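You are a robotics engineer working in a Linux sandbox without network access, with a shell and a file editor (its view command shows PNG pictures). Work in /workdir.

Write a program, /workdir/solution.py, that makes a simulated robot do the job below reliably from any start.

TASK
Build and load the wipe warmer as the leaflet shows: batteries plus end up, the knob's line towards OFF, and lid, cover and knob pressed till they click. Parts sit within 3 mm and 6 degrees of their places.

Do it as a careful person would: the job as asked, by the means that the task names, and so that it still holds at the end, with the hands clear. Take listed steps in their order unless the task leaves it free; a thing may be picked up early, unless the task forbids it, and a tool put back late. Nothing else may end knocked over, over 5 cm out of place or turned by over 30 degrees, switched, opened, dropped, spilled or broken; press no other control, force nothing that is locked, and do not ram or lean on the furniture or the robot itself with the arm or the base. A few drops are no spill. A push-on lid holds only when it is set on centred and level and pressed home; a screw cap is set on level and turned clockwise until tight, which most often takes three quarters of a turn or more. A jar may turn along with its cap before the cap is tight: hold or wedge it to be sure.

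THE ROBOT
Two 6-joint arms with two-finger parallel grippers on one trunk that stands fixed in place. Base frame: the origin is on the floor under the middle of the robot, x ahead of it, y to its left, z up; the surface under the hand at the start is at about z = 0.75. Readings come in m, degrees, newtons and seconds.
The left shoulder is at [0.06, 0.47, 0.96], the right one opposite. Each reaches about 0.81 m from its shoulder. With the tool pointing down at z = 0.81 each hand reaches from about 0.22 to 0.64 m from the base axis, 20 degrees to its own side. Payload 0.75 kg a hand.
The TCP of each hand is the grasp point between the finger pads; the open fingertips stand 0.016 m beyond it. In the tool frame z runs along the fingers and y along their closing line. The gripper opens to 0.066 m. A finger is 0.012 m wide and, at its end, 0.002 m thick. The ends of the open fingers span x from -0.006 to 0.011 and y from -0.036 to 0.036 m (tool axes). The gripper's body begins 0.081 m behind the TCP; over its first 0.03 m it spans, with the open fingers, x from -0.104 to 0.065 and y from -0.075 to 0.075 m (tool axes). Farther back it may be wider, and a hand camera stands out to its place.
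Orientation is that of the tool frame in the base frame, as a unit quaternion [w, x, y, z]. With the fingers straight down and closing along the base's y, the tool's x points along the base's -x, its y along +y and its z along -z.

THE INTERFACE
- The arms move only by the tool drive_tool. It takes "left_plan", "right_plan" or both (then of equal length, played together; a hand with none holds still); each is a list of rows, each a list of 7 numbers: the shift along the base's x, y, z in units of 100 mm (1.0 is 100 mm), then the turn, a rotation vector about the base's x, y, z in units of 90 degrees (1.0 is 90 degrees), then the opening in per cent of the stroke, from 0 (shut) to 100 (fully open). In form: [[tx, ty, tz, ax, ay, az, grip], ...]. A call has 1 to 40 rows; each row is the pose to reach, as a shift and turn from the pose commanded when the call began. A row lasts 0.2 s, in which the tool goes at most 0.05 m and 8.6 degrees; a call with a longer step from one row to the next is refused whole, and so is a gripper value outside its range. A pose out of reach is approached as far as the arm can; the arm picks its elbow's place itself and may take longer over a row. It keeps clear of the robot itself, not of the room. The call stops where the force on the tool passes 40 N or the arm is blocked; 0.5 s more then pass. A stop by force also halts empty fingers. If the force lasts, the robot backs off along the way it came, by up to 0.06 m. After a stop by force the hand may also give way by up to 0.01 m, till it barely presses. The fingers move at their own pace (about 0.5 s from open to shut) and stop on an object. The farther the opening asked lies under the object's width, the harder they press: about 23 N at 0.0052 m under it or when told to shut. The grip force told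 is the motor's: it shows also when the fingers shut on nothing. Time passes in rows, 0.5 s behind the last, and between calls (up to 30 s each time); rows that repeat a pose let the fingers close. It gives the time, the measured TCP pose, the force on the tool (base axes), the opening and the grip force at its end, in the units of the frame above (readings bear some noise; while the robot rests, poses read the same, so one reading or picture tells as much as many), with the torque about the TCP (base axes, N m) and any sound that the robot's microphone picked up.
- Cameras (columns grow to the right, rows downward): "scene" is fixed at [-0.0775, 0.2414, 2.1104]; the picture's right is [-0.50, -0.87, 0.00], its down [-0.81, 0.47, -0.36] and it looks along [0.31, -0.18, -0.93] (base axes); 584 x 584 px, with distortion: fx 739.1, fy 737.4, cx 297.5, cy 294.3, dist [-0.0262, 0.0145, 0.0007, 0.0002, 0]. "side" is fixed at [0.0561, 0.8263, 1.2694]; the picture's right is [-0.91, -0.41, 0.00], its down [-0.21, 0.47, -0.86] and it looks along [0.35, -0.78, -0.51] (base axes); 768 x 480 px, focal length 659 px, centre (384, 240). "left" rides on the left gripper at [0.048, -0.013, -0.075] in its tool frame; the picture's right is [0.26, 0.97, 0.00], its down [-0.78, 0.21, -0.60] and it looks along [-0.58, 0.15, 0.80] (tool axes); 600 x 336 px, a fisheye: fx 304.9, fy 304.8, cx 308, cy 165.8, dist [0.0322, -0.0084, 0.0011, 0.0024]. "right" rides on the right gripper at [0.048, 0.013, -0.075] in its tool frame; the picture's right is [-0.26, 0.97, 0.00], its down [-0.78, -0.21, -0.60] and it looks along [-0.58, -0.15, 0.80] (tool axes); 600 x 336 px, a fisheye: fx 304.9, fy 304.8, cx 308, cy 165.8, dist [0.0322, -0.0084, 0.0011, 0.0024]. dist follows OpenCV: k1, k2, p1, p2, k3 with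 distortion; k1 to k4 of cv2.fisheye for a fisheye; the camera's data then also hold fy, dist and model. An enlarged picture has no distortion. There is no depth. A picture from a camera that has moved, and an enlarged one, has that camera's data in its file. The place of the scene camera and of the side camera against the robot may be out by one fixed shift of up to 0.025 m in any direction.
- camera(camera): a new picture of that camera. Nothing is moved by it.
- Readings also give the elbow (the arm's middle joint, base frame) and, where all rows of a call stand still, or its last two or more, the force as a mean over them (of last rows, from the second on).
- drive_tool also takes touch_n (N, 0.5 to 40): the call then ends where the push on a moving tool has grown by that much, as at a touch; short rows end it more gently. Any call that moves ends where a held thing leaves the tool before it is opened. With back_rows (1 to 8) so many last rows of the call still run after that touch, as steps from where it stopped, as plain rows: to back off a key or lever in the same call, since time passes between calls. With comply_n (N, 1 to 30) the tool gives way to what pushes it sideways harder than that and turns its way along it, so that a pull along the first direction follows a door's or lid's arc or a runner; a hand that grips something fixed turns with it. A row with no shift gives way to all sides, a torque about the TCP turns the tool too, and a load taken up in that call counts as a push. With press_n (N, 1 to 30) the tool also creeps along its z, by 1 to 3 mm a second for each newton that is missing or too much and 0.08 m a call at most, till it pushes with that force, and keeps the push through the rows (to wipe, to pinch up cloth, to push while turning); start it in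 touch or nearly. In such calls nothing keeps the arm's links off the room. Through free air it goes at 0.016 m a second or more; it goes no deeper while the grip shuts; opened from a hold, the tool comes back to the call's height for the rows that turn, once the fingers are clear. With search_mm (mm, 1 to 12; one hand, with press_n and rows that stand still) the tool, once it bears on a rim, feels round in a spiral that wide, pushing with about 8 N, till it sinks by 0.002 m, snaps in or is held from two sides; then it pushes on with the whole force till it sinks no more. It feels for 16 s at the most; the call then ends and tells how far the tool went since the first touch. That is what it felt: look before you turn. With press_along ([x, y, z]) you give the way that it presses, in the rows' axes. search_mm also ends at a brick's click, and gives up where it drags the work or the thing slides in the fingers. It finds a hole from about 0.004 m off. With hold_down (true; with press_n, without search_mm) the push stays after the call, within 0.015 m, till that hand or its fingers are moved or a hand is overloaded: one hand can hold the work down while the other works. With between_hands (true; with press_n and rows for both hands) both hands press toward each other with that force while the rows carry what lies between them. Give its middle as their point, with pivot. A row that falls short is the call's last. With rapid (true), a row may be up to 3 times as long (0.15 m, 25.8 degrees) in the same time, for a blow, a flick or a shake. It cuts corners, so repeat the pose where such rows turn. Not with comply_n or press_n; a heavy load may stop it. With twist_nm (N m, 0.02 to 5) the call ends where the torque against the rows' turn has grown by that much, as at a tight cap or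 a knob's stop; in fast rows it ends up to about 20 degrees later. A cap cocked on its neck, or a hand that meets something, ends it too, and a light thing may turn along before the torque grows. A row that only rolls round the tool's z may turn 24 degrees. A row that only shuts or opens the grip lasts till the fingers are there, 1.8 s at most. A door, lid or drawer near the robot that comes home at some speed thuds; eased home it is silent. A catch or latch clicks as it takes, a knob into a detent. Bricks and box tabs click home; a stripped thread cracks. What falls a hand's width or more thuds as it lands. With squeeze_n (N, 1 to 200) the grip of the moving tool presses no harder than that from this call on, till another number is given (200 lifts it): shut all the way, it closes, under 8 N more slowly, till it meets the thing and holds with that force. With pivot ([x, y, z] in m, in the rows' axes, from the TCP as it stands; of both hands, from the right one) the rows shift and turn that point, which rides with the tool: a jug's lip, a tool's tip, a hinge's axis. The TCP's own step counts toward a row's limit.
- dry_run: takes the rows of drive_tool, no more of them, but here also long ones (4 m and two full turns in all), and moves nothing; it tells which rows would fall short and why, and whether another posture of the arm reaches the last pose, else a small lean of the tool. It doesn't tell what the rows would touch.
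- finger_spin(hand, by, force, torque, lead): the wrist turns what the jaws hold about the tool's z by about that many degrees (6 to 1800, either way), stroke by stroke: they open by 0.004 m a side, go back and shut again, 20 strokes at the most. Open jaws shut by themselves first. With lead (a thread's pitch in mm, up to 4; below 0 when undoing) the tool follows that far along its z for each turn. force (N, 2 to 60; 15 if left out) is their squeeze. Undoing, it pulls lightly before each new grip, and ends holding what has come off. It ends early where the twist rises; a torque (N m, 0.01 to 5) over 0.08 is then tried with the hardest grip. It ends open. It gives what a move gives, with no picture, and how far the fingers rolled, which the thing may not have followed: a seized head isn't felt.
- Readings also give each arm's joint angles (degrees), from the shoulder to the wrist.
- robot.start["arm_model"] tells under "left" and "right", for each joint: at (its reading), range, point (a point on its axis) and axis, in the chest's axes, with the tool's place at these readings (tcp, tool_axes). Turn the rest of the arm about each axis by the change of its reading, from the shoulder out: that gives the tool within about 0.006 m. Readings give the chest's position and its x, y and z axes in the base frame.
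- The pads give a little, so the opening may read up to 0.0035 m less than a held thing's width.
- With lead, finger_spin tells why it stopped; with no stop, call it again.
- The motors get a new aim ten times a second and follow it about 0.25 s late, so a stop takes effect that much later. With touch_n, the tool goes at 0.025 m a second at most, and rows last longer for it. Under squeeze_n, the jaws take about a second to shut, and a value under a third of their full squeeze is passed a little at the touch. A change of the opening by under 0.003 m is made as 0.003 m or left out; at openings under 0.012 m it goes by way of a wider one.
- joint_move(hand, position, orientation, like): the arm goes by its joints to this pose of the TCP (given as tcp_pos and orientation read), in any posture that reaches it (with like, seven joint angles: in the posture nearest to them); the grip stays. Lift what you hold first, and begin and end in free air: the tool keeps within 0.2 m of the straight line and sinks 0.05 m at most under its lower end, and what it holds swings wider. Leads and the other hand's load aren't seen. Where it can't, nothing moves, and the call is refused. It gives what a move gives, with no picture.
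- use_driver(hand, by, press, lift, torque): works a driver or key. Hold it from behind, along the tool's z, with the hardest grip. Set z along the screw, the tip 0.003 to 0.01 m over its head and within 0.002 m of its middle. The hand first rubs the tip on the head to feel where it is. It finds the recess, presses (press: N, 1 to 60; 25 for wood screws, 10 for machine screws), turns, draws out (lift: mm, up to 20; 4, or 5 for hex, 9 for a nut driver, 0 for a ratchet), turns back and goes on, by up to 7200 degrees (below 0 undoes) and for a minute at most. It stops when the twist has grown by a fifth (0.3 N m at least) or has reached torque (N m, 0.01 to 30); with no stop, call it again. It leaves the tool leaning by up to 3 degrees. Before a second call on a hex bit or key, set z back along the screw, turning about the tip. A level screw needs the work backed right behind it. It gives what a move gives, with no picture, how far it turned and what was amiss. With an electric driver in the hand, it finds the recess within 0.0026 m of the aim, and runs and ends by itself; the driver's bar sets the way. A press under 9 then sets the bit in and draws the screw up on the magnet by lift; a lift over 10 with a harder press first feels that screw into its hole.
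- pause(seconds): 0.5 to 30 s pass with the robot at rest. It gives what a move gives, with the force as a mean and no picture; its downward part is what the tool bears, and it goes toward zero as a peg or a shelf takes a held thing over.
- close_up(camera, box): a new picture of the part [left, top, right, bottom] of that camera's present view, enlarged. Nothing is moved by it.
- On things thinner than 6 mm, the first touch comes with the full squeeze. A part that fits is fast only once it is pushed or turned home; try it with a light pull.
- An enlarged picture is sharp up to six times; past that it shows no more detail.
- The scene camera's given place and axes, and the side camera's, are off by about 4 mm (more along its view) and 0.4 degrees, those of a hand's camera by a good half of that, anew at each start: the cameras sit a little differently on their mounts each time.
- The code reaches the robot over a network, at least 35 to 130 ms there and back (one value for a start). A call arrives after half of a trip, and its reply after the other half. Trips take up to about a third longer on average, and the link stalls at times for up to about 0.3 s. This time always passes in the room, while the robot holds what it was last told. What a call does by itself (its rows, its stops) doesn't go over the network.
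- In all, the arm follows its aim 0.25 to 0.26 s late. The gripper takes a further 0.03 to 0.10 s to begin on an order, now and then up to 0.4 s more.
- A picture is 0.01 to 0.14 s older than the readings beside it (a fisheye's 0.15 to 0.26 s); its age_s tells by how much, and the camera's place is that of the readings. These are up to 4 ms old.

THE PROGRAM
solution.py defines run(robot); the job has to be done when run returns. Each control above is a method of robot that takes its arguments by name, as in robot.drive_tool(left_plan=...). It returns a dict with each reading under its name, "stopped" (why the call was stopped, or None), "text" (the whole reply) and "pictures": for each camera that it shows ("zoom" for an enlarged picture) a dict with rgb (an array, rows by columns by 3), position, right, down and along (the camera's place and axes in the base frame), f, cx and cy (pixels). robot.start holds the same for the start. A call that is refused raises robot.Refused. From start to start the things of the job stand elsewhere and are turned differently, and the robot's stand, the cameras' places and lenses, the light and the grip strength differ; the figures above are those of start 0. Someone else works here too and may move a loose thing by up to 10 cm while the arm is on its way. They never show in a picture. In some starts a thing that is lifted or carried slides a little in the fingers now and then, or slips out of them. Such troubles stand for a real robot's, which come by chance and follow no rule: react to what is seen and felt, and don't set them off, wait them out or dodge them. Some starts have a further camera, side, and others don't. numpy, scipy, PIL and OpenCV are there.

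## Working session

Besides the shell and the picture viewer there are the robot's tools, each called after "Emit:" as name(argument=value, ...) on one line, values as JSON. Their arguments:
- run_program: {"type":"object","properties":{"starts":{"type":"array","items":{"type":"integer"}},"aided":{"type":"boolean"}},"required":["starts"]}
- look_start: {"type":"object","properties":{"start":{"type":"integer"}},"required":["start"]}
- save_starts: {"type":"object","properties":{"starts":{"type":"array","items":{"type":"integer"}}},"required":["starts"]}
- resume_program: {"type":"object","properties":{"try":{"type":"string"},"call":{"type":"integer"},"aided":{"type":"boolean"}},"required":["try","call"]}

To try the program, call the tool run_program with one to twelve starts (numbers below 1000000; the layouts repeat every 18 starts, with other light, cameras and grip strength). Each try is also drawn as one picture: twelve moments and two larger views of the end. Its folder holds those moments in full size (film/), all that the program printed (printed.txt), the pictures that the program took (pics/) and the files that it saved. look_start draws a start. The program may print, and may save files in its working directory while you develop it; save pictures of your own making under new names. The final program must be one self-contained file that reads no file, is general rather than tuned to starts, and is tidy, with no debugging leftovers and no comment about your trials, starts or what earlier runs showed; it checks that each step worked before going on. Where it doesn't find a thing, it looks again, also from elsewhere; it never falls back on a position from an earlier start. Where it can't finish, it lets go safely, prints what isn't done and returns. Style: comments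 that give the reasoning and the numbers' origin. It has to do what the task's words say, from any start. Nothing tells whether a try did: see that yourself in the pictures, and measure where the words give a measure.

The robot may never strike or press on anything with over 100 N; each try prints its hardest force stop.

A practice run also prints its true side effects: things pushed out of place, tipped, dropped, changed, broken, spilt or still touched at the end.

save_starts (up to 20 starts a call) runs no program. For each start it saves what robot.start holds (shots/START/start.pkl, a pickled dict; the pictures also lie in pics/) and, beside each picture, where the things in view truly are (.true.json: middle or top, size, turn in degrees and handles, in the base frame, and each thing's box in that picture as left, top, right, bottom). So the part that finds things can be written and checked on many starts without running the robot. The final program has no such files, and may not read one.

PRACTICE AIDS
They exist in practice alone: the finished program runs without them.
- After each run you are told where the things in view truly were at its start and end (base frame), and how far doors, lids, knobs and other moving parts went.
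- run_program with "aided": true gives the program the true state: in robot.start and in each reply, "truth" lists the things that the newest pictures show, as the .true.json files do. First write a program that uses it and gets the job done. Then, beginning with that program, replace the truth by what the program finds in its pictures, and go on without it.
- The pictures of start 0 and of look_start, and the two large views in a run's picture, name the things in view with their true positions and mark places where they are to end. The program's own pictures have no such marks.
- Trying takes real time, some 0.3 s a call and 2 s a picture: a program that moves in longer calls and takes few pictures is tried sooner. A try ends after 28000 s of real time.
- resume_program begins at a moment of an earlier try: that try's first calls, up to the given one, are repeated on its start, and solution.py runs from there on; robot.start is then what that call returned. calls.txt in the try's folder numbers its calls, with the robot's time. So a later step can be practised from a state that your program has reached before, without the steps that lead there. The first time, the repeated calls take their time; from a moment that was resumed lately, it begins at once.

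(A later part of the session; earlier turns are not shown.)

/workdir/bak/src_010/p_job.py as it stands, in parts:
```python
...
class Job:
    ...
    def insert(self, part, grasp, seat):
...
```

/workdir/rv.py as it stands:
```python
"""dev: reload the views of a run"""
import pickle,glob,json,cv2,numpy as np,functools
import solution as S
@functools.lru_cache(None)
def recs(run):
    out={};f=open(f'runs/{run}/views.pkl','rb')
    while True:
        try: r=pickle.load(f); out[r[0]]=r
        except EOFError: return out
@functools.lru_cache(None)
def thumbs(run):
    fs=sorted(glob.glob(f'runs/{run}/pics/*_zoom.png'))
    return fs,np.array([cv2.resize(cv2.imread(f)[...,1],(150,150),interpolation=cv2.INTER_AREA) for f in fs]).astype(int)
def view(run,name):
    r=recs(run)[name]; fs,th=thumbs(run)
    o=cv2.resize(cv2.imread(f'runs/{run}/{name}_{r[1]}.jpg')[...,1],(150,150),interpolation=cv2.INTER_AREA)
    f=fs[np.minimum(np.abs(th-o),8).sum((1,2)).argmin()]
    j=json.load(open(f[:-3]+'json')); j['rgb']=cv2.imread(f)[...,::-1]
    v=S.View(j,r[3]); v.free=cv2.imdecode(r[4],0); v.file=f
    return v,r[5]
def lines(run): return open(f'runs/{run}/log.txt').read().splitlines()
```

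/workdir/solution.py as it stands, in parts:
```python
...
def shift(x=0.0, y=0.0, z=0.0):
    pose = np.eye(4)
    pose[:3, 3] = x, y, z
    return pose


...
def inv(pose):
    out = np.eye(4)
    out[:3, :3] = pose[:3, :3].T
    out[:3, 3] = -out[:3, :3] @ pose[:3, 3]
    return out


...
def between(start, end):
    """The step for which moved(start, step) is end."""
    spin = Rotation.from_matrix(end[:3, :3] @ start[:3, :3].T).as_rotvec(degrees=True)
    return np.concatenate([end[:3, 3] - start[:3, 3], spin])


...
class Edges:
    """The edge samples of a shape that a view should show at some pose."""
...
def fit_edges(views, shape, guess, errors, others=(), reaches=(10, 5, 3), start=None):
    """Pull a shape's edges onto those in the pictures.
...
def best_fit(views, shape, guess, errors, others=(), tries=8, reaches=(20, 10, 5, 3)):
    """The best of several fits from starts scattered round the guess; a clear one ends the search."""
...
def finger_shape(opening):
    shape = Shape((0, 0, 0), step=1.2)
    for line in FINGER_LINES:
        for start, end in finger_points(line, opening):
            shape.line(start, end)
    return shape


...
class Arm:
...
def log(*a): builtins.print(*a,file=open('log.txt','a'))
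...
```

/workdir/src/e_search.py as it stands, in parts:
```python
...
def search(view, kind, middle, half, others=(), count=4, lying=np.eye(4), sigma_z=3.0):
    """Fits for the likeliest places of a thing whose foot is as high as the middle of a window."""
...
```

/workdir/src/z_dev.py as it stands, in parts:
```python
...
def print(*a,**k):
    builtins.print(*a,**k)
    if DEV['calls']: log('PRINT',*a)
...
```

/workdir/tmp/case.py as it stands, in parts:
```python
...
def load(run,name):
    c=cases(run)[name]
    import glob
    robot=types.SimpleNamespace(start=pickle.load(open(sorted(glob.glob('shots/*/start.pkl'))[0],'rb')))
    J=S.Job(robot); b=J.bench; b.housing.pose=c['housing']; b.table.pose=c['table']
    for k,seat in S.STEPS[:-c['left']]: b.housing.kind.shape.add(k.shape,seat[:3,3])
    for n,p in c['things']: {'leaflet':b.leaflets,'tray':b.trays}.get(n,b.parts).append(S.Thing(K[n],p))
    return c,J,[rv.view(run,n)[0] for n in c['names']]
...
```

```bash
cd /workdir && grep -v '!!' runs/022_start117/log.txt | sed -n 1,140p | cut -c1-200
```

```text
c4 4s v001 findh [0.9, 0.56, 0.43, 0.35]
c6 18s v002 cal 0.88 518.59 [-0.5 -0.8 5.4]
c8 25s v003 cal 0.84 480.52 [ 1.8 -3.7 -2.1]
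c10 31s v004 cal 0.87 530.86 [-0.5 -0.8 5. ]
c12 38s v005 cal 0.86 516.81 [ 1.9 -3.8 -2.6]
c15 51s v006 cal 0.85 464.79 [-2.3 2.5 2.7]
c17 57s v007 cal 0.85 514.52 [-2.3 2.5 2.9]
c19 63s v008 cal 0.86 415.78 [-2.3 2.5 2.7]
c21 69s v009 cal 0.89 502.91 [-2.3 2.4 2.9]
c22 76s calibrated 9.65 [ 2.4 1.2 -1. -3.7 3.2 -0.5] [ 0.4 0.7 -0.6 0.1 -0.6 0.7] [-21.5 -4.2 -5.1 -0.3 -0.3 0.3]
c23 76s v010 still 0.90 [-0.1 0. 0. 0. 0. 0. ]
c25 76s found [] 0.81 2 1
c25 76s loose []
c25 76s ===== heater plate left 0.02 0.00 5
c27 99s v011 part 0.97 197.25 [-5.6 -3.4 5.7 0.1 -0.4 0.2]
c29 102s v012 part 0.94 162.22 [-0.4 0.2 -1.4 0.3 -0. 0.1]
c33 110s v013 held 0.98 134.25 [-0.3 -1.5 -0.6 0.4 0. -0.4] 4.50
c33 110s v014 hous 0.88 265.17 [-1.5 -1. -1. 0.1 -0.3 0. ]
c35 112s v015 held 0.97 132.45 [ 0. 0.1 0.2 -0.1 0.2 -0. ] 4.50
c35 112s v016 hous 0.91 215.12 [-0.1 0. -0.3 0.1 0. -0. ]
c38 117s hop 0 [ 0.1 0.7 -6.4] [0.3 0.1 0.1]
c39 119s down 36.54 [ 0.9 -0.1 0.3]
c40 120s down 23.32 [ 0. 0.8 -0.6]
c41 122s down 12.05 [-0.4 0.9 -0.3]
c42 124s down -0.24 [0. 1.8 6.5]
c48 132s v017 hous 0.89 488.15 [ 0.3 -0.3 0.2 0.4 -0.1 0. ]
c48 132s v018 sits 0.94 125.61 [ 0.7 -0.1 -0.6 -0.3 0.4 -0. ]
c48 132s ===== twin tub left 0.01 0.00 15.20
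c50 138s v019 part 0.87 393.16 [-5.9 0. 2.3 0.3 -1.1 0.3]
c53 144s v020 part 0.79 297.36 [-0.6 -0.3 -0.8 -0.1 0.5 -0.1]
c57 153s v021 held 0.94 290.78 [ 0.2 -1.7 0. 0. 0.4 -0.2] 14.10
c57 153s v022 hous 0.97 182.74 [ 0. -0.4 -0.4 -0.2 -0.2 0.1]
c59 155s v023 held 0.92 285.15 [-0.1 -0. -0. 0. -0.1 -0.1] 14.10
c59 155s v024 hous 0.89 131.35 [-0.7 0.4 -0.5 0. -0.4 -0.1]
c62 160s hop 0 [ 0.2 0.3 -4.9] [ 0.8 -2.1 1.1]
c63 161s down 36.31 [-0.1 -0.4 1.6]
c64 163s down 24.32 [ 0.8 -1.6 1.4]
c65 165s down 11.13 [ 1.4 -1.6 -0.8]
c66 167s down -0.22 [-1.1 1.7 3.4]
c72 174s v025 hous 0.88 493.71 [ 0.1 -0.3 -0.4 0.7 0.1 -0. ]
c72 174s v026 sits 0.78 305.53 [ 0.5 0.6 -0.7 0.1 0.2 0.4]
c72 174s ===== wipe stack left 0.70 0.00 53
c74 180s v027 part 1.00 111.68 [-4.1 -0.9 3. 0. -0.5 0.2]
c76 183s v028 part 0.99 117.26 [-0.7 -0.3 -0.6 -0.5 0. 0.1]
c80 191s v029 held 0.96 98.76 [-0.3 -1.5 -0.6 0.1 -0.1 0.1] 51.60
c80 191s v030 hous 0.91 329.32 [-0.4 -0.8 -2. 0.3 -0.4 0. ]
c82 193s v031 held 0.98 101.08 [ 0.1 -0.1 -0.1 0. 0.2 -0.1] 51.60
c82 193s v032 hous 0.92 310.19 [-0.4 0.3 -0. 0.1 0.2 0. ]
c84 197s hop 0 [-0.4 -0. -5.6] [ 0.9 -1.7 0.9]
c85 198s down 32.84 [-1.5 4.7 1.1]
c90 207s tamp -1.93 [ 1.2 -1.8 2.2]
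c94 212s v033 hous 0.84 584.23 [ 0.7 -0.3 0.2 0.2 -0.1 -0.1]
c94 212s v034 sits 0.99 58.14 [ 0.5 -0.9 -1.9 -0.2 -0.2 -0.1]
c94 212s ===== wipe stack left 0.74 0.00 53
c96 219s v035 part 1.00 111.78 [-3.4 -4.8 4. 0.1 -0.6 0.4]
c99 223s v036 part 0.99 115.42 [-0.7 -0.1 -0.6 -0.4 0.1 0.1]
c103 231s v037 held 0.98 100.57 [-0.2 -1.5 -0.6 0.1 -0. -0. ] 51.60
c103 231s v038 hous 0.87 479.23 [-0.7 0.4 -1.1 0.4 -0.3 0.1]
c105 234s v039 held 0.96 99.16 [ 0. -0.1 0. 0. 0. 0. ] 51.60
c105 234s v040 hous 0.87 410.52 [-0.1 -0. 0. -0.1 0. 0.1]
c108 239s hop 0 [-0.1 0.4 -5.9] [ 1.2 -1.1 1.6]
c109 241s down 32.44 [-3.5 5.9 0. ]
c114 250s tamp -1.41 [ 1.7 -0.9 1.6]
c118 255s v041 hous 0.83 658.62 [ 0.1 -0. 0.4 0.5 -0. -0.1]
c118 255s v042 sits 0.96 46.45 [ 0.1 -0.6 -1.6 -0.1 -0.2 0.1]
c118 255s ===== press plate right 0.45 0.00 22
c121 270s v043 part 0.94 198.38 [ 1.5 2.3 -1.3 -0.2 -0.4 0.5]
c124 274s v044 part 0.92 179.98 [-0. -0.1 0.5 -0.2 -0.2 -0. ]
c128 285s far 0.90 0.88 [-0.1 -0.2 -0.1 -0.3 0. 0.1]
c128 285s far 0.90 0.89 [-0.1 -0.2 -0.1 -0.4 0. 0. ]
c128 285s v045 held 0.90 134.88 [-0. -0.2 -0.1 -0.5 0. 0.1] 21.30
c128 285s v046 hous 0.89 403.80 [ 2.5 -0.1 0. 0.3 0.3 -0. ]
c130 287s v047 held 0.91 134.70 [ 0.3 0.1 -0.3 -0. 0.3 -0.1] 21.30
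c130 287s v048 hous 0.91 390.66 [-0.1 -0.3 -0.1 -0.1 0. 0.1]
c133 292s hop 0 [ 0.8 -0.8 -7.2] [1.2 0.7 0.4]
c134 293s down 0.37 [-3.9 -7.9 3. ]
c140 301s v049 hous 0.85 645.71 [ 0.3 0.5 -0.4 0.2 -0.2 -0.2]
c140 301s v050 sits 0.96 136.68 [0.2 1.2 1.4 0.3 0.4 0.2]
c140 301s == slide left [75. 19.2 65.6] 15.00 [ -10. -100. 0. 0. 0. -35.]
c143 326s v051 hous 0.84 531.70 [-3.7 0.8 1. 0.6 -0.3 0.1]
c145 330s v052 hous 0.85 309.67 [-0.5 -0.2 -1.2 -0.6 0.1 -0.2]
PRINT Press plate, attempt 1: the fingers closed to 0.0 mm, not to 36.0
c152 342s v053 findh [0.87, 0.34, 0.39, 0.43]
c154 342s found ['press plate'] 0.89 2 1
c154 342s loose []
c160 371s v054 hunt [ 426. -323.6] [(0.94, 454, array([ 428.8, -321.7, 756.3]), 1), (0.94, 454, array([ 428.8, -321.7, 756.3]), 1), (0.94, 454, array([ 428.8, -321.7, 756.3]), 1)]
c160 371s v055 hunt
c160 371s v056 hunt
c160 371s == slide left [75. 19.2 65.6] 15.00 [ -10. -100. 0. 0. 0. -35.]
c163 405s v057 hous 0.84 537.96 [-2.8 0.8 1.1 0.6 -0.4 0.3]
c166 410s v058 hous 0.84 305.70 [-0.6 -0.1 -1.1 -0.6 0.2 -0.2]
PRINT Press plate, attempt 2: the fingers closed to 0.0 mm, not to 36.0
c173 422s v059 findh [0.87, 0.33, 0.39, 0.3]
c175 422s found ['press plate'] 0.89 2 1
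c175 422s loose []
c181 450s v060 hunt [ 426. -323.6] [(0.94, 449, array([ 428.9, -321.8, 757.2]), 1), (0.94, 449, array([ 428.8, -321.7, 757.2]), 1), (0.94, 449, array([ 428.9, -321.7, 757.2]), 1)]
c181 450s v061 hunt
c181 450s v062 hunt
c181 450s == slide left [75. 19.2 65.6] 15.00 [ -10. -100. 0. 0. 0. -35.]
c184 486s v063 hous 0.85 519.99 [-2.5 0.8 0.9 0.6 -0.4 0.3]
c186 490s v064 hous 0.85 304.96 [-0.7 0.2 -0.9 -0.6 0.1 -0.1]
PRINT Press plate, attempt 3: the fingers closed to 0.0 mm, not to 36.0
c193 501s v065 findh [0.87, 0.51, 0.37, 0.26]
c195 501s found ['press plate'] 0.86 2 1
c195 501s loose []
c201 530s v066 hunt [ 426. -323.6] [(0.94, 450, array([ 428.9, -321.7, 756.5]), 0), (0.94, 449, array([ 428.9, -321.7, 756.5]), 0), (0.94, 449, array([ 428.9, -321.6, 756.5]), 0)]
c201 530s v067 hunt
c201 530s v068 hunt
c201 530s == slide left [75. 19.2 65.6] 15.00 [ -10. -100. 0. 0. 0. -35.]
c204 564s v069 hous 0.84 535.43 [-2.6 0.6 0.9 0.6 -0.4 0.4]
c206 568s v070 hous 0.85 309.85 [-0.5 0.2 -0.9 -0.5 0.1 -0.2]
PRINT Press plate, attempt 4: the fingers closed to 0.0 mm, not to 36.0
c213 580s v071 findh [0.87, 0.5, 0.38, 0.28]
c215 580s found ['press plate'] 0.88 2 1
c215 580s loose []
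c221 607s v072 hunt [ 426. -323.6] [(0.94, 452, array([ 428.7, -321.9, 757.3]), 1), (0.94, 452, array([ 428.7, -322. , 757.3]), 1), (0.94, 452, array([ 428.7, -321.9, 757.3]), 1)]
c221 607s v073 hunt
c221 607s v074 hunt
c221 607s == slide left [75. 19.2 65.6] 15.00 [ -10. -100. 0. 0. 0. -35.]
c224 638s v075 hous 0.84 530.92 [-2. 0.6 0.9 0.5 -0.6 0.4]
c226 642s v076 hous 0.83 301.40 [-1.2 0.1 -1.3 -0.5 0.3 -0.1]
PRINT Press plate, attempt 5: the fingers closed to 0.0 mm, not to 36.0
c233 654s v077 findh [0.86, 0.32, 0.39, 0.43]
c235 654s found ['press plate'] 0.89 2 1
c235 654s loose []
c241 681s v078 hunt [ 426. -323.6] [(0.94, 453, array([ 429. , -321.7, 757.3]), 1), (0.94, 452, array([ 429. , -321.7, 757.3]), 1), (0.94, 452, array([ 429. , -321.7, 757.3]), 1)]
c241 681s v079 hunt
c241 681s v080 hunt
c241 681s ===== press plate right 2.50 15.00 44
c243 699s v081 part 0.95 202.68 [ 0.9 -1.6 -0.2 0.3 -0.1 -0.3]
c245 702s v082 part 0.86 164.28 [-0.4 -0.3 0.3 -0.1 0.4 0.3]
c249 711s far 0.84 0.88 [ 0.9 0. 1.3 -0.2 4.7 -0.1]
c249 711s far 0.88 0.90 [ 1.1 -0. 1. -0.4 5.3 -0.2]
c249 711s v083 held 0.88 141.24 [ 0.9 0. 1.3 -0.2 4.7 -0.1] 43.20
c249 711s v084 hous 0.84 344.09 [-1. -1.2 -1. 0.2 0. 0.3]
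c251 714s far 0.89 0.88 [ 0.4 -0.2 -0.7 -0.2 0.6 0.1]
c251 714s far 0.89 0.92 [-1.6 -0.3 -2.6 0. -8.6 0.3]
c251 714s v085 held 0.89 141.42 [ 0.3 -0.1 -0.5 -0. 0.4 0.1] 43.20
c251 714s v086 hous 0.87 372.11 [-0.2 0.4 1.1 -0. -0.2 -0.1]
c255 722s hop 0 [-1.9 -0.7 -8.6] [ 0. -0.3 0.7]
```

```bash
cd /workdir && ls runs/022_start117 | head -20; head -5 runs/022_start117/calls.txt | cut -c1-400; cat runs/022_start117/printed.txt; cat runs/022_start118/printed.txt
```

```text
calls.txt
cases.pkl
film
film.png
log.txt
pics
printed.txt
solution.py
v001_findh.jpg
v002_cal.jpg
v003_cal.jpg
v004_cal.jpg
v005_cal.jpg
v006_cal.jpg
v007_cal.jpg
v008_cal.jpg
v009_cal.jpg
v010_still.jpg
v011_part.jpg
v012_part.jpg
1 1.8 s joint_move
2 3.6 s joint_move
3 3.6 s close_up
4 12.2 s close_up
5 18.3 s drive_tool
Press plate, attempt 1: the fingers closed to 0.0 mm, not to 36.0
Press plate, attempt 2: the fingers closed to 0.0 mm, not to 36.0
Press plate, attempt 3: the fingers closed to 0.0 mm, not to 36.0
Press plate, attempt 4: the fingers closed to 0.0 mm, not to 36.0
Press plate, attempt 5: the fingers closed to 0.0 mm, not to 36.0
Battery cover, attempt 1: the battery cover is not where it was expected
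The wipe warmer is built and loaded.
Lid, attempt 1: the lid can't be set in as it is held
Lid, attempt 2: the lid can't be set in as it is held
Lid, attempt 3: the lid can't be set in as it is held
Lid, attempt 4: the lid can't be set in as it is held
Lid, attempt 5: the lid can't be set in as it is held
The wipe warmer is built and loaded.
```

```bash
cd /workdir && for f in runs/01[4-9]*/log.txt runs/02*/log.txt; do python3 - "$f" <<'E'
import sys,re,numpy as np
f=sys.argv[1]; v=[]
w=None
for l in open(f):
    s=l.split()
    if len(s)>3 and s[3]=='cal': v.append([float(x) for x in re.search(r'\[(.*)\]',l).group(1).split()])
    if len(s)>3 and s[2]=='calibrated': w=s[3]; break
v=np.array(v)
if len(v)==8: print(f.split('/')[1], w, np.ptp(v[:4],axis=0).max().round(1), np.ptp(v[4:],axis=0).max().round(1), np.median(v[:4],0).round(1), np.median(v[4:],0).round(1))
else: print(f, len(v))
E
done
```

```text
014_start56 4.06 0.2 0.2 [1.  1.  0.8] [ 0.1  0.  -3.4]
014_start62 5.55 0.5 0.1 [-0.2  1.7 -1.8] [-1.2  0.9  2.3]
014_start63 5.63 0.5 0.2 [0.9 0.8 3.4] [-1.4 -0.3 -3.4]
014_start68 5.29 0.2 0.3 [0.6 0.6 1. ] [ 1.   2.5 -2.2]
015_start72 4.02 0.1 0.1 [ 2.5 -3.  -0.4] [-2.4 -1.6  0.5]
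015_start73 3.39 0.4 0.2 [ 1.1 -0.5  0.2] [-3.4 -1.5  2. ]
015_start75 5.00 0.2 0.1 [-1.4  0.4 -0.6] [ 2.1  1.3 -0.6]
015_start76 4.54 0.2 0.2 [0.5 1.7 3.4] [-1.   2.5 -2.3]
015_start77 4.18 0.4 0.1 [-1.   2.1  1.8] [-1.2  0.7 -0.4]
015_start78 3.83 0.1 0.1 [ 5.1 -1.1 -7.8] [-3.3  0.6  2.7]
015_start79 3.20 0.2 0.5 [-2.2 -0.8 -2.8] [-3.2  0.6  1.5]
015_start82 3.55 0.2 0.5 [-0.2  1.2  2.1] [-1.7  2.2  1.5]
015_start83 3.64 0.2 0.1 [ 0.9  1.5 -2. ] [-3.3 -0.7 -2.3]
015_start84 5.97 0.3 0.3 [ 2.3 -0.6 -1. ] [-1.4  3.  -1. ]
015_start85 4.00 0.3 0.3 [ 3.5 -3.  -1. ] [-1.4  1.   1.2]
015_start89 2.29 0.2 0.4 [-3.  -2.3  4. ] [1.3 1.  1.5]
016_start103 2.89 0.3 0.2 [0.1 0.5 1.4] [-1.8  1.4  0.7]
016_start105 3.98 0.2 0.2 [ 3.4 -1.  -1.8] [-0.4  0.7 -1.4]
016_start106 3.86 0.3 0.1 [ 0.4 -0.8  1.8] [ 1.4  0.8 -1.2]
016_start107 3.25 0.4 0.3 [-2.3  1.4  3.8] [ 1.8 -0.5 -5.9]
016_start93 5.03 0.2 0.1 [-2.1  2.9  1.8] [-2.6 -1.8 -0.6]
016_start95 2.64 0.2 0.2 [-1.   2.8  4.2] [-2.2  2.9  2. ]
017_start103 3.70 0.4 0.3 [0.1 0.5 1.3] [-1.7  1.4  0.7]
017_start105 4.35 0.3 0.2 [ 3.4 -1.  -1.9] [-0.4  0.7 -1.4]
017_start107 5.18 0.4 0.3 [-2.3  1.4  3.8] [ 1.8 -0.5 -5.9]
017_start93 3.10 0.2 0.2 [-2.1  2.9  1.8] [-2.6 -1.7 -0.6]
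017_start95 2.46 0.2 0.3 [-1.   2.8  4.3] [-2.2  2.9  2. ]
018_start108 3.57 0.1 0.1 [ 0.1  0.7 -0. ] [-3.6  0.9  1.6]
018_start109 3.26 0.5 0.6 [ 0.8  0.2 -0.3] [ 0.8  2.3 -5.4]
018_start110 4.81 0.1 0.2 [ 2.6  0.8 -1. ] [-1.   0.5 -1.8]
018_start111 2.82 0.1 0.3 [-1.2 -3.   2.3] [-0.5  0.9 -4.1]
018_start112 2.68 0.2 0.2 [-0.6 -1.4  5. ] [ 1.9 -1.6 -4.4]
018_start113 2.45 0.4 0.1 [-0.1  1.3  2.3] [-1.6  0.4  4.1]
018_start114 2.60 0.1 0.1 [-0.6  0.7 -0.4] [-0.8  2.9 -3.2]
018_start115 4.08 0.2 0.5 [ 3.8 -1.6 -1.4] [ 0.8 -1.  -3.3]
018_start116 3.33 0.6 0.4 [ 1.3  1.9 -2.6] [-3.6  1.4 -0.8]
020_start100 4.37 0.2 0.3 [0.4 1.4 1.8] [ 1.8  0.2 -1. ]
020_start101 3.92 0.1 0.1 [-0.4  1.1  1.8] [-1.4 -2.  -0.1]
020_start98 3.78 0.2 0.3 [ 2.8 -0.6  0.6] [ 1.  -0.1 -4.2]
020_start99 4.61 0.4 0.2 [0.3 2.4 1.3] [-0.4 -2.  -3.9]
022_start117 9.65 8.0 0.2 [ 0.6 -2.2  1.4] [-2.3  2.5  2.8]
022_start118 3.91 0.2 0.3 [ 2.6 -0.5 -0.6] [-3.6  0.4 -0.5]
022_start119 3.94 0.2 0.4 [ 2.1  1.9 -0.7] [-0.8  2.9  1.8]
022_start120 4.98 0.3 0.2 [ 0.9  2.  -2.1] [-2.6 -0.5  1.3]
022_start121 3.98 0.4 0.3 [-0.2 -0.6 -2.6] [-0.4  1.  -1.6]
022_start122 2.59 0.2 0.4 [ 2.6  0.8 -0.2] [-2.   0.2  0.6]
022_start123 4.62 0.3 0.2 [1.5 0.1 1.7] [-0.2  1.6 -3.1]
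022_start124 4.13 0.3 0.1 [ 3.4 -0.9 -1.6] [-0.2  1.   2. ]
022_start125 3.48 0.3 0.6 [0.7 0.4 0. ] [-0.9  1.6  0.4]
```

```bash
cd /workdir && cat > tmp/fing3.py <<'E'
import sys,copy; sys.path.insert(0,'/workdir')
import numpy as np,cv2,json,glob,pickle
import solution as S, rv
run=sys.argv[1]
st=pickle.load(open('shots/0/start.pkl','rb')) if 0 else None
# given mount
import os
sh=sorted(glob.glob('shots/*/start.pkl'))[0]; st=pickle.load(open(sh,'rb'))
class R: start=st
arms={s:S.Arm(R,s) for s in('left','right')}
ims=[]
for name in ['v002','v003','v004','v005']:
    v,_=rv.view(run,name); arm=arms['left']
    bare=copy.copy(v); bare.free=np.full_like(v.free,255); bare.pose=arm.given_mount
    errors=np.diag([2.5,2.5,3,.2,.2,.2]); sh=S.finger_shape(66)
    im=cv2.resize(v.rgb[...,::-1],None,fx=2,fy=2)
    for col,s0 in (((0,0,255),[-.5,-.8,5.2]),((0,255,0),[1.8,-3.7,-2.3])):
        f=S.fit_edges([bare],sh,np.eye(4),errors,reaches=(4,3),start=S.shift(*s0))
        print(name,S.between(np.eye(4),f.pose),round(f.score,2),round(f.support))
        for q in S.Edges(bare,sh,f.pose).pixel: cv2.circle(im,tuple(((q*2+.5)*16).astype(int)),14,col,-1,cv2.LINE_AA,4)
    f=S.best_fit([bare],sh,np.eye(4),errors*1.5,tries=60,reaches=(20,12,6,3)); print('  best',S.between(np.eye(4),f.pose),round(f.score,2))
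    ims.append(im)
cv2.imwrite('tmp/fing3.png',ims[0])
E
OMP_NUM_THREADS=1 python3 tmp/fing3.py 022_start117
```

```text
v002 [-0.2 -0.6  5.1 -0.2 -0.1  0.7] 0.56 95
v002 [ 2.3 -3.6 -2.7  0.  -0.   0. ] 0.86 160
  best [ 2.3 -3.6 -2.7  0.1 -0.1  0.1] 0.86
v003 [-0.2 -0.7  5.1 -0.3 -0.1  0.6] 0.54 91
v003 [ 2.2 -3.6 -2.4  0.1 -0.   0.1] 0.83 154
  best [ 2.2 -3.6 -2.4  0.1 -0.   0.1] 0.83
v004 [-0.1 -0.7  4.7 -0.3 -0.1  0.7] 0.57 96
v004 [ 2.3 -3.6 -2.7  0.  -0.   0.1] 0.89 165
  best [ 2.3 -3.6 -2.8  0.1 -0.   0.1] 0.89
v005 [-0.1 -0.6  4.9 -0.3 -0.1  0.8] 0.58 97
v005 [ 2.3 -3.6 -2.9  0.1 -0.   0.1] 0.91 171
  best [ 2.3 -3.6 -2.9  0.1 -0.   0.1] 0.91
```

```bash
cd /workdir && grep -v '!!' runs/022_start118/log.txt | grep -E '=====|== slide|PRINT' | cut -c1-200; grep -v '!!' runs/022_start118/log.txt | awk '/===== lid/{n++} n==1' | cut -c1-200 | head -30; grep -v '!!' runs/022_start118/log.txt | awk '/===== lid/{n++} n>=6' | cut -c1-200 | head -40
```

```text
c25 62s ===== heater plate left 0.14 0.00 5
c48 120s ===== twin tub left 0.16 0.00 15.20
c70 162s ===== wipe stack left 1.27 5.00 53
c100 218s ===== wipe stack left 0.76 0.00 53
c122 260s == slide left [ -2.9 -52.3 53. ] 0.00 [ -20. -110. 0. 0. 0. 0.]
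c146 304s ===== press plate right 6.71 30.00 44
c167 356s ===== press plate right 2.42 15.00 44
c194 408s ===== lid right 5.10 20.59 12
PRINT Lid, attempt 1: the lid can't be set in as it is held
c221 490s ===== lid right 4.96 20.59 12
PRINT Lid, attempt 2: the lid can't be set in as it is held
c246 584s ===== lid right 4.96 20.59 12
PRINT Lid, attempt 3: the lid can't be set in as it is held
c273 680s ===== lid right 4.96 20.59 12
PRINT Lid, attempt 4: the lid can't be set in as it is held
c299 776s ===== lid right 4.96 20.59 12
PRINT Lid, attempt 5: the lid can't be set in as it is held
c326 872s ===== lid right 5.40 25.00 12
c356 950s ===== battery right 0.39 0.00 26
c380 991s ===== battery right 0.33 0.00 26
c405 1033s ===== battery cover right 0.15 0.00 43
c429 1073s ===== knob right 1.25 5.00 27
PRINT The wipe warmer is built and loaded.
c194 408s ===== lid right 5.10 20.59 12
c196 421s v068 part 0.90 294.65 [ 0.9 0.9 0.3 -0.1 -0.1 0.8]
c198 424s v069 part 0.83 180.66 [-0. -0.3 0. -0.3 0. -0.2]
c202 434s far 0.80 0.79 [ 0.1 -1.1 -0.5 3.2 -0. -1.7]
c202 434s far 0.80 0.80 [-0.2 -0.9 -0.4 3.7 -0. -1.4]
c202 434s v070 held 0.80 176.69 [-0.1 -0.9 -0.4 3.8 -0. -1.4] 11.20
c202 434s v071 hous 0.84 243.52 [ 1.7 -2.3 -1.5 0.7 -0.4 -0.1]
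c204 437s far 0.82 0.82 [-0.1 0.2 0.1 0.4 0. -0.1]
c204 437s far 0.82 0.82 [-0.1 0.2 0.1 0.4 0. -0.1]
c204 437s v072 held 0.82 181.57 [-0.1 0.1 0.1 0.3 0. -0.1] 11.20
c204 437s v073 hous 0.80 104.55 [ 0.5 0.4 0.9 -0.5 -0.1 -0. ]
PRINT Lid, attempt 1: the lid can't be set in as it is held
c213 461s v074 findh [0.88, 0.52, 0.42, 0.49]
c215 461s found ['lid'] 0.84 2 1
c215 461s loose []
c221 490s v075 hunt [ 579.5 -140.9] [(0.91, 882, array([ 581.8, -140.4, 764.2]), 1), (0.91, 882, array([ 581.8, -140.4, 764.2]), 1), (0.91, 881, array([ 581.8, -140.4, 764.2]), 1)]
c221 490s v076 hunt
c221 490s v077 hunt
c326 872s ===== lid right 5.40 25.00 12
c328 906s v114 part 0.90 294.81 [-0.4 0.3 -1.9 -0.4 0.7 -0. ]
c331 911s v115 part 0.87 192.51 [-0.9 -0.1 -0.1 -0. -0.2 0. ]
c337 922s far 0.87 0.89 [-0.2 0.3 0.5 0.1 0.3 -0.2]
c337 922s far 0.87 0.87 [-0.2 0.3 0.5 0.2 0.3 -0.2]
c337 922s v116 held 0.87 194.10 [-0.2 0.3 0.5 0.2 0.3 -0.2] 11.00
c337 922s v117 hous 0.80 178.11 [ 1.2 -2.2 -1.2 0.9 -0.4 0.6]
c339 925s far 0.85 0.83 [ 0. 0.1 0. 0.1 0.1 -0.1]
c339 925s far 0.85 0.80 [ 0.2 -0. -0.1 0.3 -0.1 0.4]
c339 925s v118 held 0.85 188.75 [ 0. 0. 0. 0.1 0.1 -0. ] 11.00
c339 925s v119 hous 0.82 103.62 [-0. 0.7 -0.5 -0. -0.3 -0. ]
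c345 935s hop 0 [-0.1 -0.2 -4.7] [-7.8 -7.4 3.4]
c346 937s down 0.94 [5.2 3. 5.1]
c347 937s far 0.88 0.88 [ 0.1 0. -0.1 0.1 0.4 0.1]
c347 937s far 0.88 0.88 [ 0.1 0. -0.1 0.1 0.4 0.1]
c347 937s v120 held 0.88 198.00 [ 0.1 0. -0.1 0.1 0.4 0.1] 11.00
c347 937s v121 hous 0.92 85.29 [ 0.7 -0.9 0.4 0.1 0.2 -0. ]
c347 937s trim [-0.3 1.4 0.6 -0.4 -0.2 -0.1]
c348 939s push 10 [-7. -2.8 8.4] 11.20
c349 940s push 16 [-0.9 3.6 16.2] 11.20
c350 942s push 22 [-6.1 -1. 20.1] 11.70
c356 950s v122 hous 0.88 137.09 [ 0.1 -0. -0.3 -0.1 0.3 -0.1]
c356 950s v123 sits 0.89 280.32 [ 0. 0.4 0.7 -0.9 0.4 0.6]
c356 950s ===== battery right 0.39 0.00 26
c358 956s v124 part 0.93 92.06 [ 2.8 0.8 -0.6 0.2 -0.1 0. ]
c361 960s v125 part 0.82 119.92 [-0.2 -0.5 0.5 0. -0.2 -0. ]
c365 967s far 0.81 0.81 [-0. 0.2 0.9 -0.8 0.8 -0. ]
c365 967s far 0.81 0.81 [-0. 0.3 1.1 -0.9 1. 0.1]
c365 967s v126 held 0.81 80.46 [ 0. 0.3 0.9 -1. 0.9 -0.1] 24.90
c365 967s v127 hous 0.91 381.99 [-1. 1.5 -0.2 -0.5 -0.3 0.2]
c367 970s far 0.80 0.80 [ 0.2 0.2 -0.2 -0.2 0.1 0. ]
c367 970s far 0.80 0.79 [ 0.3 0.1 -0.2 -0.1 0.2 0.1]
c367 970s v128 held 0.80 79.24 [ 0.2 0.1 -0.1 -0.1 0.2 0. ] 24.90
c367 970s v129 hous 0.90 351.11 [-0.1 0. 0.1 0.1 0. -0. ]
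c369 974s hop 0 [-0.2 -0.2 -5.9] [0.5 1.7 1.6]
c370 976s down 21.62 [-0.9 -1.5 1.2]
c371 977s down 12.39 [1. 1.7 1.2]
c376 987s tamp -0.70 [0.2 1.9 2.1]
c380 991s v130 hous 0.84 418.17 [-0.2 -0.3 -0.1 0.1 -0. -0.1]
c380 991s v131 sits 0.98 51.21 [ 1.4 0.6 -2.2 -0. -0.1 -0. ]
```

```bash
cd /workdir && grep -v '!!' runs/022_start120/log.txt | awk '/===== press/{n++} /===== lid/{n=0} n>=1' | cut -c1-200 | head -70; echo; grep -v 'xxx' runs/022_start125/log.txt | awk '/===== knob/{n++} n>=1' | cut -c1-200 | head -70
```

```text
c161 379s ===== press plate right 0.17 0.00 22
c164 396s v057 part 0.93 201.22 [ 2.1 1. 1.6 -0.9 -0.3 -0.3]
c168 401s v058 part 0.88 166.54 [ 0.9 -0.2 -0.2 0.1 -0.4 -0.4]
c172 410s v059 held 0.92 140.05 [ 0.6 0. -0.4 0.2 0.1 -0.2] 21.20
c172 410s v060 hous 0.88 387.26 [-1.6 -2.1 -0.4 -0.2 -0.2 0.1]
c174 412s v061 held 0.91 139.53 [-0.1 0. 0.1 -0.5 0.3 -0.1] 21.20
c174 412s v062 hous 0.90 331.40 [ 0.2 0.2 -0.1 0. 0. -0.1]
c176 416s hop 0 [-0. 1.4 -5.1] [-0.7 1. 3.9]
c177 418s down 4.63 [-1.8 -1.3 10. ]
c178 420s push 6 [1.1 3.2 7.5] 21.20
c179 421s push 12 [0.9 1. 9.7] 21.20
PRINT Press plate, attempt 1: the press plate sticks 5 mm over its seat
c188 442s v063 findh [0.9, 0.49, 0.49, 0.4]
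c190 442s found ['press plate', 'press plate'] 0.89 2 1
c190 442s loose []
c196 471s v064 hunt [ 440.5 -480.6] [(0.95, 470, array([ 441.2, -479.6, 759.1]), 0), (0.95, 470, array([ 441.2, -479.6, 759.1]), 0), (0.94, 470, array([ 441.2, -479.6, 759.1]), 0)]
c196 471s v065 hunt
c196 471s v066 hunt
c202 489s v067 hunt [ 300.5 -455.4] [(0.94, 479, array([ 302.5, -454.4, 760.1]), 1), (0.94, 478, array([ 302.5, -454.4, 760.1]), 1), (0.94, 479, array([ 302.5, -454.4, 760.1]), 1)]
c202 489s v068 hunt
c202 489s v069 hunt
c202 489s ===== press plate right 0.16 0.00 22
c204 502s v070 part 0.96 197.76 [ 0.2 0.3 0.3 -0.6 -0.2 0.1]
c206 505s v071 part 0.88 165.41 [-0. -0.9 0.3 0.4 -0.1 -0.1]
c210 514s far 0.90 0.89 [-0.5 -0. -0.6 0.5 -0.3 -0.1]
c210 514s far 0.90 0.89 [-0.5 -0.1 -0.5 0.6 -0.3 -0. ]
c210 514s v072 held 0.90 134.84 [-0.5 -0.1 -0.5 0.7 -0.3 -0. ] 21.20
c210 514s v073 hous 0.87 391.83 [-0.7 -0.5 -0. -0.1 -0.2 -0.4]
c212 517s v074 held 0.92 138.28 [ 0. 0.1 -0.3 -0.4 0.4 0. ] 21.20
c212 517s v075 hous 0.89 362.20 [ 0.3 0.1 -0.2 -0.2 0. -0. ]
c217 524s hop 0 [ 0.1 2.2 -3.9] [0.2 0.8 5. ]
c218 526s down 1.88 [-4. -6.3 4.2]
c224 533s v076 hous 0.82 627.75 [ 0.3 -0.2 0.1 0. 0. -0. ]
c224 533s v077 sits 0.96 136.63 [ 0.4 -0.1 -0.1 -0. -0.5 0.1]
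c224 533s ===== press plate right 0.17 0.00 22
c226 542s v078 part 0.94 201.87 [ 0.2 0.2 -0.2 -0.7 -0.2 0.2]
c228 544s v079 part 0.19 30.50 [-3.9 0.2 -4. 0.3 0.4 -0.9]
PRINT Press plate, attempt 1: the press plate is not where it was expected
c231 552s v080 findh [0.9, 0.5, 0.5, 0.46]
c233 552s found ['press plate'] 0.87 2 1
c233 552s loose []
c239 580s v081 hunt [ 381.9 -464. ] [(0.95, 474, array([ 383.3, -462.8, 759.1]), 1), (0.95, 474, array([ 383.3, -462.8, 759.1]), 1), (0.95, 474, array([ 383.3, -462.8, 759.1]), 1)]
c239 580s v082 hunt
c239 580s v083 hunt
c239 580s ===== press plate right 0.18 0.00 22
c241 593s v084 part 0.94 192.82 [ 0.1 -0.3 0.8 -1. -0. 0.2]
c243 596s v085 part 0.87 163.34 [ 0.1 -0.1 -0.1 0.6 -0.2 -0.2]
c247 605s far 0.89 0.90 [-0.5 0.1 -0.2 0.3 -0.2 -0.1]
c247 605s far 0.89 0.89 [-0.5 0. -0.2 0.3 -0.3 -0.1]
c247 605s v086 held 0.89 134.34 [-0.5 0. -0.2 0.4 -0.3 -0.1] 21.20
c247 605s v087 hous 0.86 443.06 [-0.4 -0.7 -0.6 -0.2 -0.3 -0.6]
c249 608s v088 held 0.91 136.86 [ 0.1 -0.1 -0.4 -0.2 0.2 0.1] 21.20
c249 608s v089 hous 0.87 388.61 [-0.3 -0.1 0.2 -0.2 -0. 0. ]
c252 613s hop 0 [ 0.8 0.7 -5.8] [1.4 2.8 0.6]
c253 615s down 0.76 [-1.5 -1.5 2.6]
c259 622s v090 hous 0.83 698.11 [-0.3 -0. 0.1 -0.4 -0.1 0. ]
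c259 622s v091 sits 0.99 139.77 [ 0.8 0.5 -0.8 -0.4 -0.4 0.1]

c319 690s ===== knob right 0.19 0.00 27
   !! 320 ['head pan, tilt: [4.7, 60.8]']
c321 694s v115 part 0.93 76.44 [ 0.2 0.5 2.4 -0.1 -0.6 -1. ]
   !! 322 ['head pan, tilt: [4.7, 60.8]']
c323 697s v116 part 0.78 89.52 [-0.3 -0.5 -1.3 -0.3 -0.4 3.2]
   !! 324 ['head pan, tilt: [4.7, 60.8]']
   !! 325 ['head pan, tilt: [4.7, 60.8]']
   !! 326 ['head pan, tilt: [4.7, 60.8]']
   !! 327 ['head pan, tilt: [4.7, 60.8]']
c328 706s v117 held 0.96 83.79 [-0.8 -0. 1.4 -0.6 1.4 0.2] 27.00
c328 706s v118 hous 0.92 226.84 [-0.5 1.2 0.5 -0.3 -0. -0.1]
   !! 329 ['head pan, tilt: [4.7, 60.8]']
c330 708s v119 held 0.93 80.47 [-0. -0. 0.1 -0.1 -0. 0.3] 27.00
c330 708s v120 hous 0.93 208.72 [ 0.1 -0.3 -0.4 0. -0. -0.1]
   !! 331 ['head pan, tilt: [4.7, 60.8]']
   !! 332 ['head pan, tilt: [4.7, 60.8]']
c332 712s hop 0 [-0.1 0.3 -1.8] [-1.6 -2.3 9.5]
   !! 333 ['head pan, tilt: [4.7, 60.8]']
   !! 334 ['head pan, tilt: [4.7, 60.8]']
   !! 335 ['head pan, tilt: [4.7, 60.8]']
c335 718s hop 1 [ 0.9 0. -6. ] [-0.5 -0.4 1.4]
   !! 336 ['head pan, tilt: [4.7, 60.8]']
c336 719s down 1.61 [-0.3 -1.3 9.3]
c337 719s v121 held 0.92 80.15 [ 0. 0.2 -0.3 -0.1 0. -0.2] 27.00
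c337 719s v122 hous 0.94 191.03 [-0.1 -0.2 -0. 0.1 -0.1 -0.1]
c337 719s trim [ 0.2 0. 2. 0. -0. -0.2]
   !! 338 ['head pan, tilt: [4.7, 60.8]']
c338 721s push 10 [1.5 1.9 9.8] 27.00
c339 721s v123 held 0.92 80.21 [ 0.1 0.1 -0.2 -0.1 0. -0.4] 27.00
c339 721s v124 hous 0.94 188.69 [ 0.1 -0. -0. 0.2 -0. 0. ]
c339 721s trim [ 0.1 0.1 2.1 -0. 0. -0.3]
   !! 340 ['head pan, tilt: [4.7, 60.8]']
c340 723s push 16 [ 0.8 0.1 13.9] 27.00
c341 723s v125 held 0.93 81.08 [ 0.1 0.1 -0.1 -0.1 0.1 -0.4] 27.00
c341 723s v126 hous 0.94 190.97 [ 0. -0.2 -0. 0.1 -0. 0. ]
c341 723s trim [-0.3 -0.2 2.2 -0.1 0.1 -0.3]
   !! 342 ['head pan, tilt: [4.7, 60.8]']
c342 725s push 22 [ 0.3 2.1 19.7] 27.00
c343 725s v127 held 0.93 80.52 [ 0. 0. -0.1 -0.1 0. -0.4] 27.00
c343 725s v128 hous 0.94 190.23 [ 0.3 0.1 -0.1 0.1 -0. 0. ]
c343 725s trim [-0.2 -0.2 2.2 -0.1 0.1 -0.3]
   !! 344 ['head pan, tilt: [4.7, 60.8]']
c344 727s push 27 [ 2.7 5. 19.1] 27.00
c345 727s far 0.78 0.91 [-0.2 0. -4.5 -0.1 -0.1 -0.3]
c345 727s v129 held 0.91 80.10 [-0.2 0. -4.5 -0.1 -0.1 -0.3] 27.00
c345 727s v130 hous 0.95 185.56 [-0.2 -0.3 -0. 0. -0. 0. ]
c345 727s trim [-0.4 -0.2 2.4 0.1 -0. -0.2]
   !! 346 ['head pan, tilt: [4.7, 60.8]', 'heard: snap']
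c346 729s push 32 [ 0.8 1.8 23.1] 27.30
   !! 347 ['head pan, tilt: [4.7, 60.8]']
   !! 348 ['head pan, tilt: [4.7, 60.8]']
   !! 349 ['head pan, tilt: [4.7, 60.8]']
   !! 350 ['head pan, tilt: [4.7, 60.8]']
   !! 351 ['head pan, tilt: [4.7, 60.8]']
c352 736s v131 hous 0.86 310.55 [-0.2 0.8 0.6 0.1 -0.1 0.2]
c352 736s v132 sits 0.85 72.14 [-0.1 -0.5 1.6 0.3 -0.1 3. ]
   !! 353 ['head pan, tilt: [4.7, 60.8]']
PRINT The wipe warmer is built and loaded.
real 1103.8116037845612
```

```bash
cd /workdir && for f in runs/01[68]*/log.txt runs/02[02]*/log.txt; do python3 - "$f" <<'E'
import sys,re,numpy as np
f=sys.argv[1]; on=0; out=[]
for l in open(f):
    if '===== knob' in l: on=1; out.append('| '+' '.join(l.split()[4:7]))
    if not on: continue
    s=l.split()
    if 'heard' in l: out.append('SNAP' if 'snap' in l else l.strip()); continue
    if '!!' in l or len(s)<4: continue
    a=re.findall(r'\[([^\]]*)\]',l)
    if s[3]=='held': v=[float(x) for x in a[0].split()]; out.append('h(%.1f,%.1f,w%s)'%(v[2],v[5],s[-1][:4]) if abs(v[2])>1.6 or abs(v[5])>1.2 else 'h')
    if s[2]=='push': out.append('p%s:%s'%(s[3],a[0].split()[2]))
    if s[2]=='hop': out.append('hop')
    if s[2]=='tamp': out.append('TAMP')
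    if s[2]=='trim': out.append('t%s'%a[0].split()[5])
    if s[3]=='sits': out.append('SITS %s'%a[0].split()[5])
print(f.split('/')[1][:3]+f.split('/')[1][9:],' '.join(out))
E
done
```

```text
016103 
016105 
016106 
016107 
01693 
01695 
018108 | right 0.23 0.00 h h hop h t-0.1 p10:7. p16:13.7 SNAP p22:19.6 SITS -0.1
018109 | right 1.55 10.00 h h hop h t-0.3 p10:10. SNAP p16:13. SITS -0.5
018110 | right 2.52 10.00 h h hop h t0.3 p10:6.9 p16:14.9 SNAP p22:19.4 SITS 1.1
018111 | right 3.43 15.00 h(-2.4,0.3,w27.0) h hop h t0.2 p10:7.4 p16:15.4 SNAP p22:21.2 SITS -0.2
018112 | right 0.22 0.00 h(2.1,-0.2,w26.8) h hop h t0.2 p10:9.9 p16:11.6 SNAP p22:17.6 SITS 0.8
018113 | right 0.29 0.00 h h hop hop h t-0.5 p10:11. p16:14.1 p22:18.2 SNAP p27:22.3 SITS -0.1
018114 | right 0.28 0.00 h h hop hop hop h hop hop hop h t0.2 p10:10. p16:16.2 p22:20.2 p27:20.4 SNAP p32:29.3 SITS -0.9
018115 | right 0.57 5.00 h h hop h t-0.2 p10:8. SNAP p16:14.9 SITS 0.5
018116 
020100 
020101 | right 0.39 0.00 | right 0.40 0.00 h h hop h t-0.1 p10:10.1 SNAP p16:15.6 SITS -0.6
02098 
02099 | right 0.16 0.00 | right 0.17 0.00 h(0.9,9.5,w26.7) h hop hop hop h hop hop hop h t-1.4 p10:8.3 p16:14.7 p22:18.9 SNAP p27:21.2 SITS -4.6
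022117 | right 0.94 5.00 h h hop h t-0.2 p10:10.7 h t-0.4 p16:13.8 h t0.2 SNAP p22:19.3 SITS 0.2
022118 | right 1.25 5.00 h(2.0,0.3,w26.6) h hop h t-0.1 p10:8.2 h t0. p16:14.3 h t0.1 SNAP p22:19.8 SITS -0.1
022119 | right 0.25 0.00 h h hop hop h t0.2 p10:9.6 h t0.1 p16:14.3 h t-0.2 SNAP p22:17.9 SITS -0.5
022120 | right 0.16 0.00 h h hop h t-0.4 p10:10.9 h t-0. p16:16.6 h t-0.1 p22:20.9 h t-0. p27:21.1 h(-9.6,2.0,w27.0) t-3. h t0.3 p32:28.2 h t0.3 p36:32.1 TAMP p10:8.9 p16:15.5 p22:20.4 SNAP p27:28.8 SITS 0.2
022121 | right 0.24 0.00 h h hop h t0.2 p10:9.1 h t0.2 p16:14.8 h t0. SNAP p22:21.4 SITS -0.2
022122 | right 0.28 0.00 h h hop hop hop h t0.1 p10:8.4 h t0.1 p16:14.9 h t0. SNAP p22:19.8 SITS -0.5
022123 | right 0.15 0.00 h(0.5,7.7,w26.7) h hop hop h t-1.1 p10:8.9 h t-1.3 h t0.1 p16:15.5 h t-0.1 SNAP p22:20.7 SITS -0.1
022124 | right 0.27 0.00 h h hop h t-0.1 p10:12. h t-0.2 p16:16.1 h t-0.2 SNAP p22:20.9 SITS 0.3
022125 | right 0.19 0.00 h h hop hop h t-0.2 p10:9.8 h t-0.3 p16:13.9 h t-0.3 p22:19.7 h t-0.3 p27:19.1 h(-4.5,-0.3,w27.0) t-0.2 SNAP p32:23.1 SITS 3.
```

```bash
cd /workdir && cat > tmp/knobdir.py <<'E'
import sys,copy,re; sys.path.insert(0,'/workdir')
import numpy as np,cv2,json,glob,pickle
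import solution as S, rv
sh=sorted(glob.glob('shots/*/start.pkl'))[0]; st=pickle.load(open(sh,'rb'))
class R: start=st
arms={s:S.Arm(R,s) for s in('left','right')}
rows=[]
for f in sorted(glob.glob('runs/01[4-8]*/log.txt')+glob.glob('runs/02[02]*/log.txt')):
    run=f.split('/')[1]; on=0; out=[]
    try: rec=rv.recs(run)
    except Exception: continue
    for l in open(f):
        s=l.split()
        if '===== knob' in l: on=1; side=s[4]; out=[]; lean=s[6]
        if not on or '!!' in l or len(s)<4: continue
        if s[3] in('held','part') and s[2] in rec:
            r=rec[s[2]]; tool=r[3]@S.inv(arms[side].given_mount); y=(S.inv(r[5][0])@tool)[:3,1]
            out.append((s[3][0],round(np.degrees(np.arctan2(y[1],y[0]))%180,1),s[-1] if s[3]=='held' else ''))
        if s[3]=='sits': out.append(('S',re.findall(r'\[([^\]]*)\]',l)[0].split()[5],''))
    if len(out)>2: rows.append((out[1][1],run,lean,' '.join('%s%s/%s'%o for o in out[1:])))
for r in sorted(rows): print(*r)
E
OMP_NUM_THREADS=1 python3 tmp/knobdir.py; python3 - <<'E'
import cv2,glob
import sys; sys.path.insert(0,'/workdir')
import rv
v,_=rv.view('022_start125','v116'); cv2.imwrite('/workdir/tmp/k.png',cv2.resize(v.rgb[250:550,100:450,::-1],None,fx=2.5,fy=2.5,interpolation=cv2.INTER_CUBIC))
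E
```

```text
0.1 015_start89 0.00 p0.1/ h2.7/26.60 h3.0/26.60 h3.1/26.60 S2.6/
0.3 015_start78 0.00 p0.3/ h4.7/26.70 h5.3/26.70 S-2./
2.1 015_start73 0.00 p2.1/ h4.5/27.00 h4.7/27.00 S-1.2/
2.2 015_start83 0.00 p2.2/ h3.4/27.00 h3.6/27.00 S1.3/
175.6 018_start109 10.00 p175.6/ h179.6/27.00 h179.7/27.00 h0.3/27.00 S-0.5/
176.0 017_start107 0.00 p176.0/ h0.6/26.80 h0.5/26.80 h180.0/26.80 S0.1/
176.0 022_start121 0.00 p176.0/ h0.6/27.00 h0.3/27.00 h180.0/27.00 h180.0/27.00 h0.0/27.00 S-0.2/
176.3 018_start110 10.00 p176.3/ h1.0/26.90 h0.6/26.90 h1.3/26.90 S1.1/
176.6 022_start122 0.00 p176.6/ h0.5/26.90 h0.5/26.90 h0.2/26.90 h0.1/26.90 h0.1/26.90 S-0.5/
177.0 018_start115 5.00 p177.0/ h179.7/27.00 h179.8/27.00 h0.4/27.00 S0.5/
177.0 022_start125 0.00 p177.0/ h0.5/27.00 h0.6/27.00 h0.1/27.00 h179.9/27.00 h179.9/27.00 h180.0/27.00 h0.0/27.00 S3./
177.1 018_start113 0.00 p177.1/ h1.0/26.90 h0.6/26.90 h1.5/26.90 S-0.1/
177.2 020_start99 0.00 p177.2/ h8.8/26.70 h9.2/26.70 h9.6/26.70 h9.9/26.70 S-4.6/
177.3 022_start118 5.00 p177.3/ h0.3/26.60 h0.2/26.60 h180.0/26.60 h0.1/26.60 h179.9/26.60 S-0.1/
177.4 022_start123 0.00 p177.4/ h7.7/26.70 h8.3/26.70 h9.0/26.70 h9.1/26.70 h9.2/26.70 h9.2/26.70 S-0.1/
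177.6 022_start119 0.00 p177.6/ h0.2/27.10 h0.4/27.10 h0.2/27.10 h0.1/27.10 h0.1/27.10 S-0.5/
177.7 018_start112 0.00 p177.7/ h179.5/26.80 h0.1/26.80 h0.2/26.80 S0.8/
177.7 020_start101 0.00 p177.7/ h0.7/26.90 h0.9/26.90 h0.6/26.90 S-0.6/
178.4 022_start124 0.00 p178.4/ h179.9/26.80 h0.1/26.80 h0.1/26.80 h0.1/26.80 h0.2/26.80 S0.3/
178.6 015_start82 5.00 p178.6/ h1.5/27.00 h1.8/27.00 S-2.7/
178.7 022_start117 5.00 p178.7/ h179.7/27.00 h179.8/27.00 h0.2/27.00 h0.4/27.00 h0.5/27.00 S0.2/
178.9 022_start120 0.00 p178.9/ h179.3/27.00 h179.6/27.00 h0.1/27.00 h0.2/27.00 h0.0/27.00 h179.8/27.00 h1.2/27.00 h2.3/27.00 h2.4/27.00 S0.2/
179.0 014_start63 0.00 p179.0/ h2.2/27.10 h2.5/27.10 S-0.1/
179.3 018_start108 0.00 p179.3/ h179.8/27.00 h0.0/27.00 h0.6/27.00 S-0.1/
179.5 014_start56 0.00 p179.5/ h2.1/27.00 h2.4/27.00 S-2.7/
179.6 018_start111 15.00 p179.6/ h0.0/27.00 h0.6/27.00 h0.9/27.00 S-0.2/
179.6 018_start114 0.00 p179.6/ h0.5/27.00 h0.7/27.00 h0.9/27.00 h0.9/27.00 S-0.9/
179.7 014_start62 5.00 p179.7/ h3.0/26.80 h3.3/26.80 S-2.9/
179.8 015_start85 0.00 p179.8/ h2.8/26.60 h4.3/26.60 S-0.8/
179.9 014_start68 0.00 p179.9/ h3.0/27.00 h3.5/27.00 S1.9/
```

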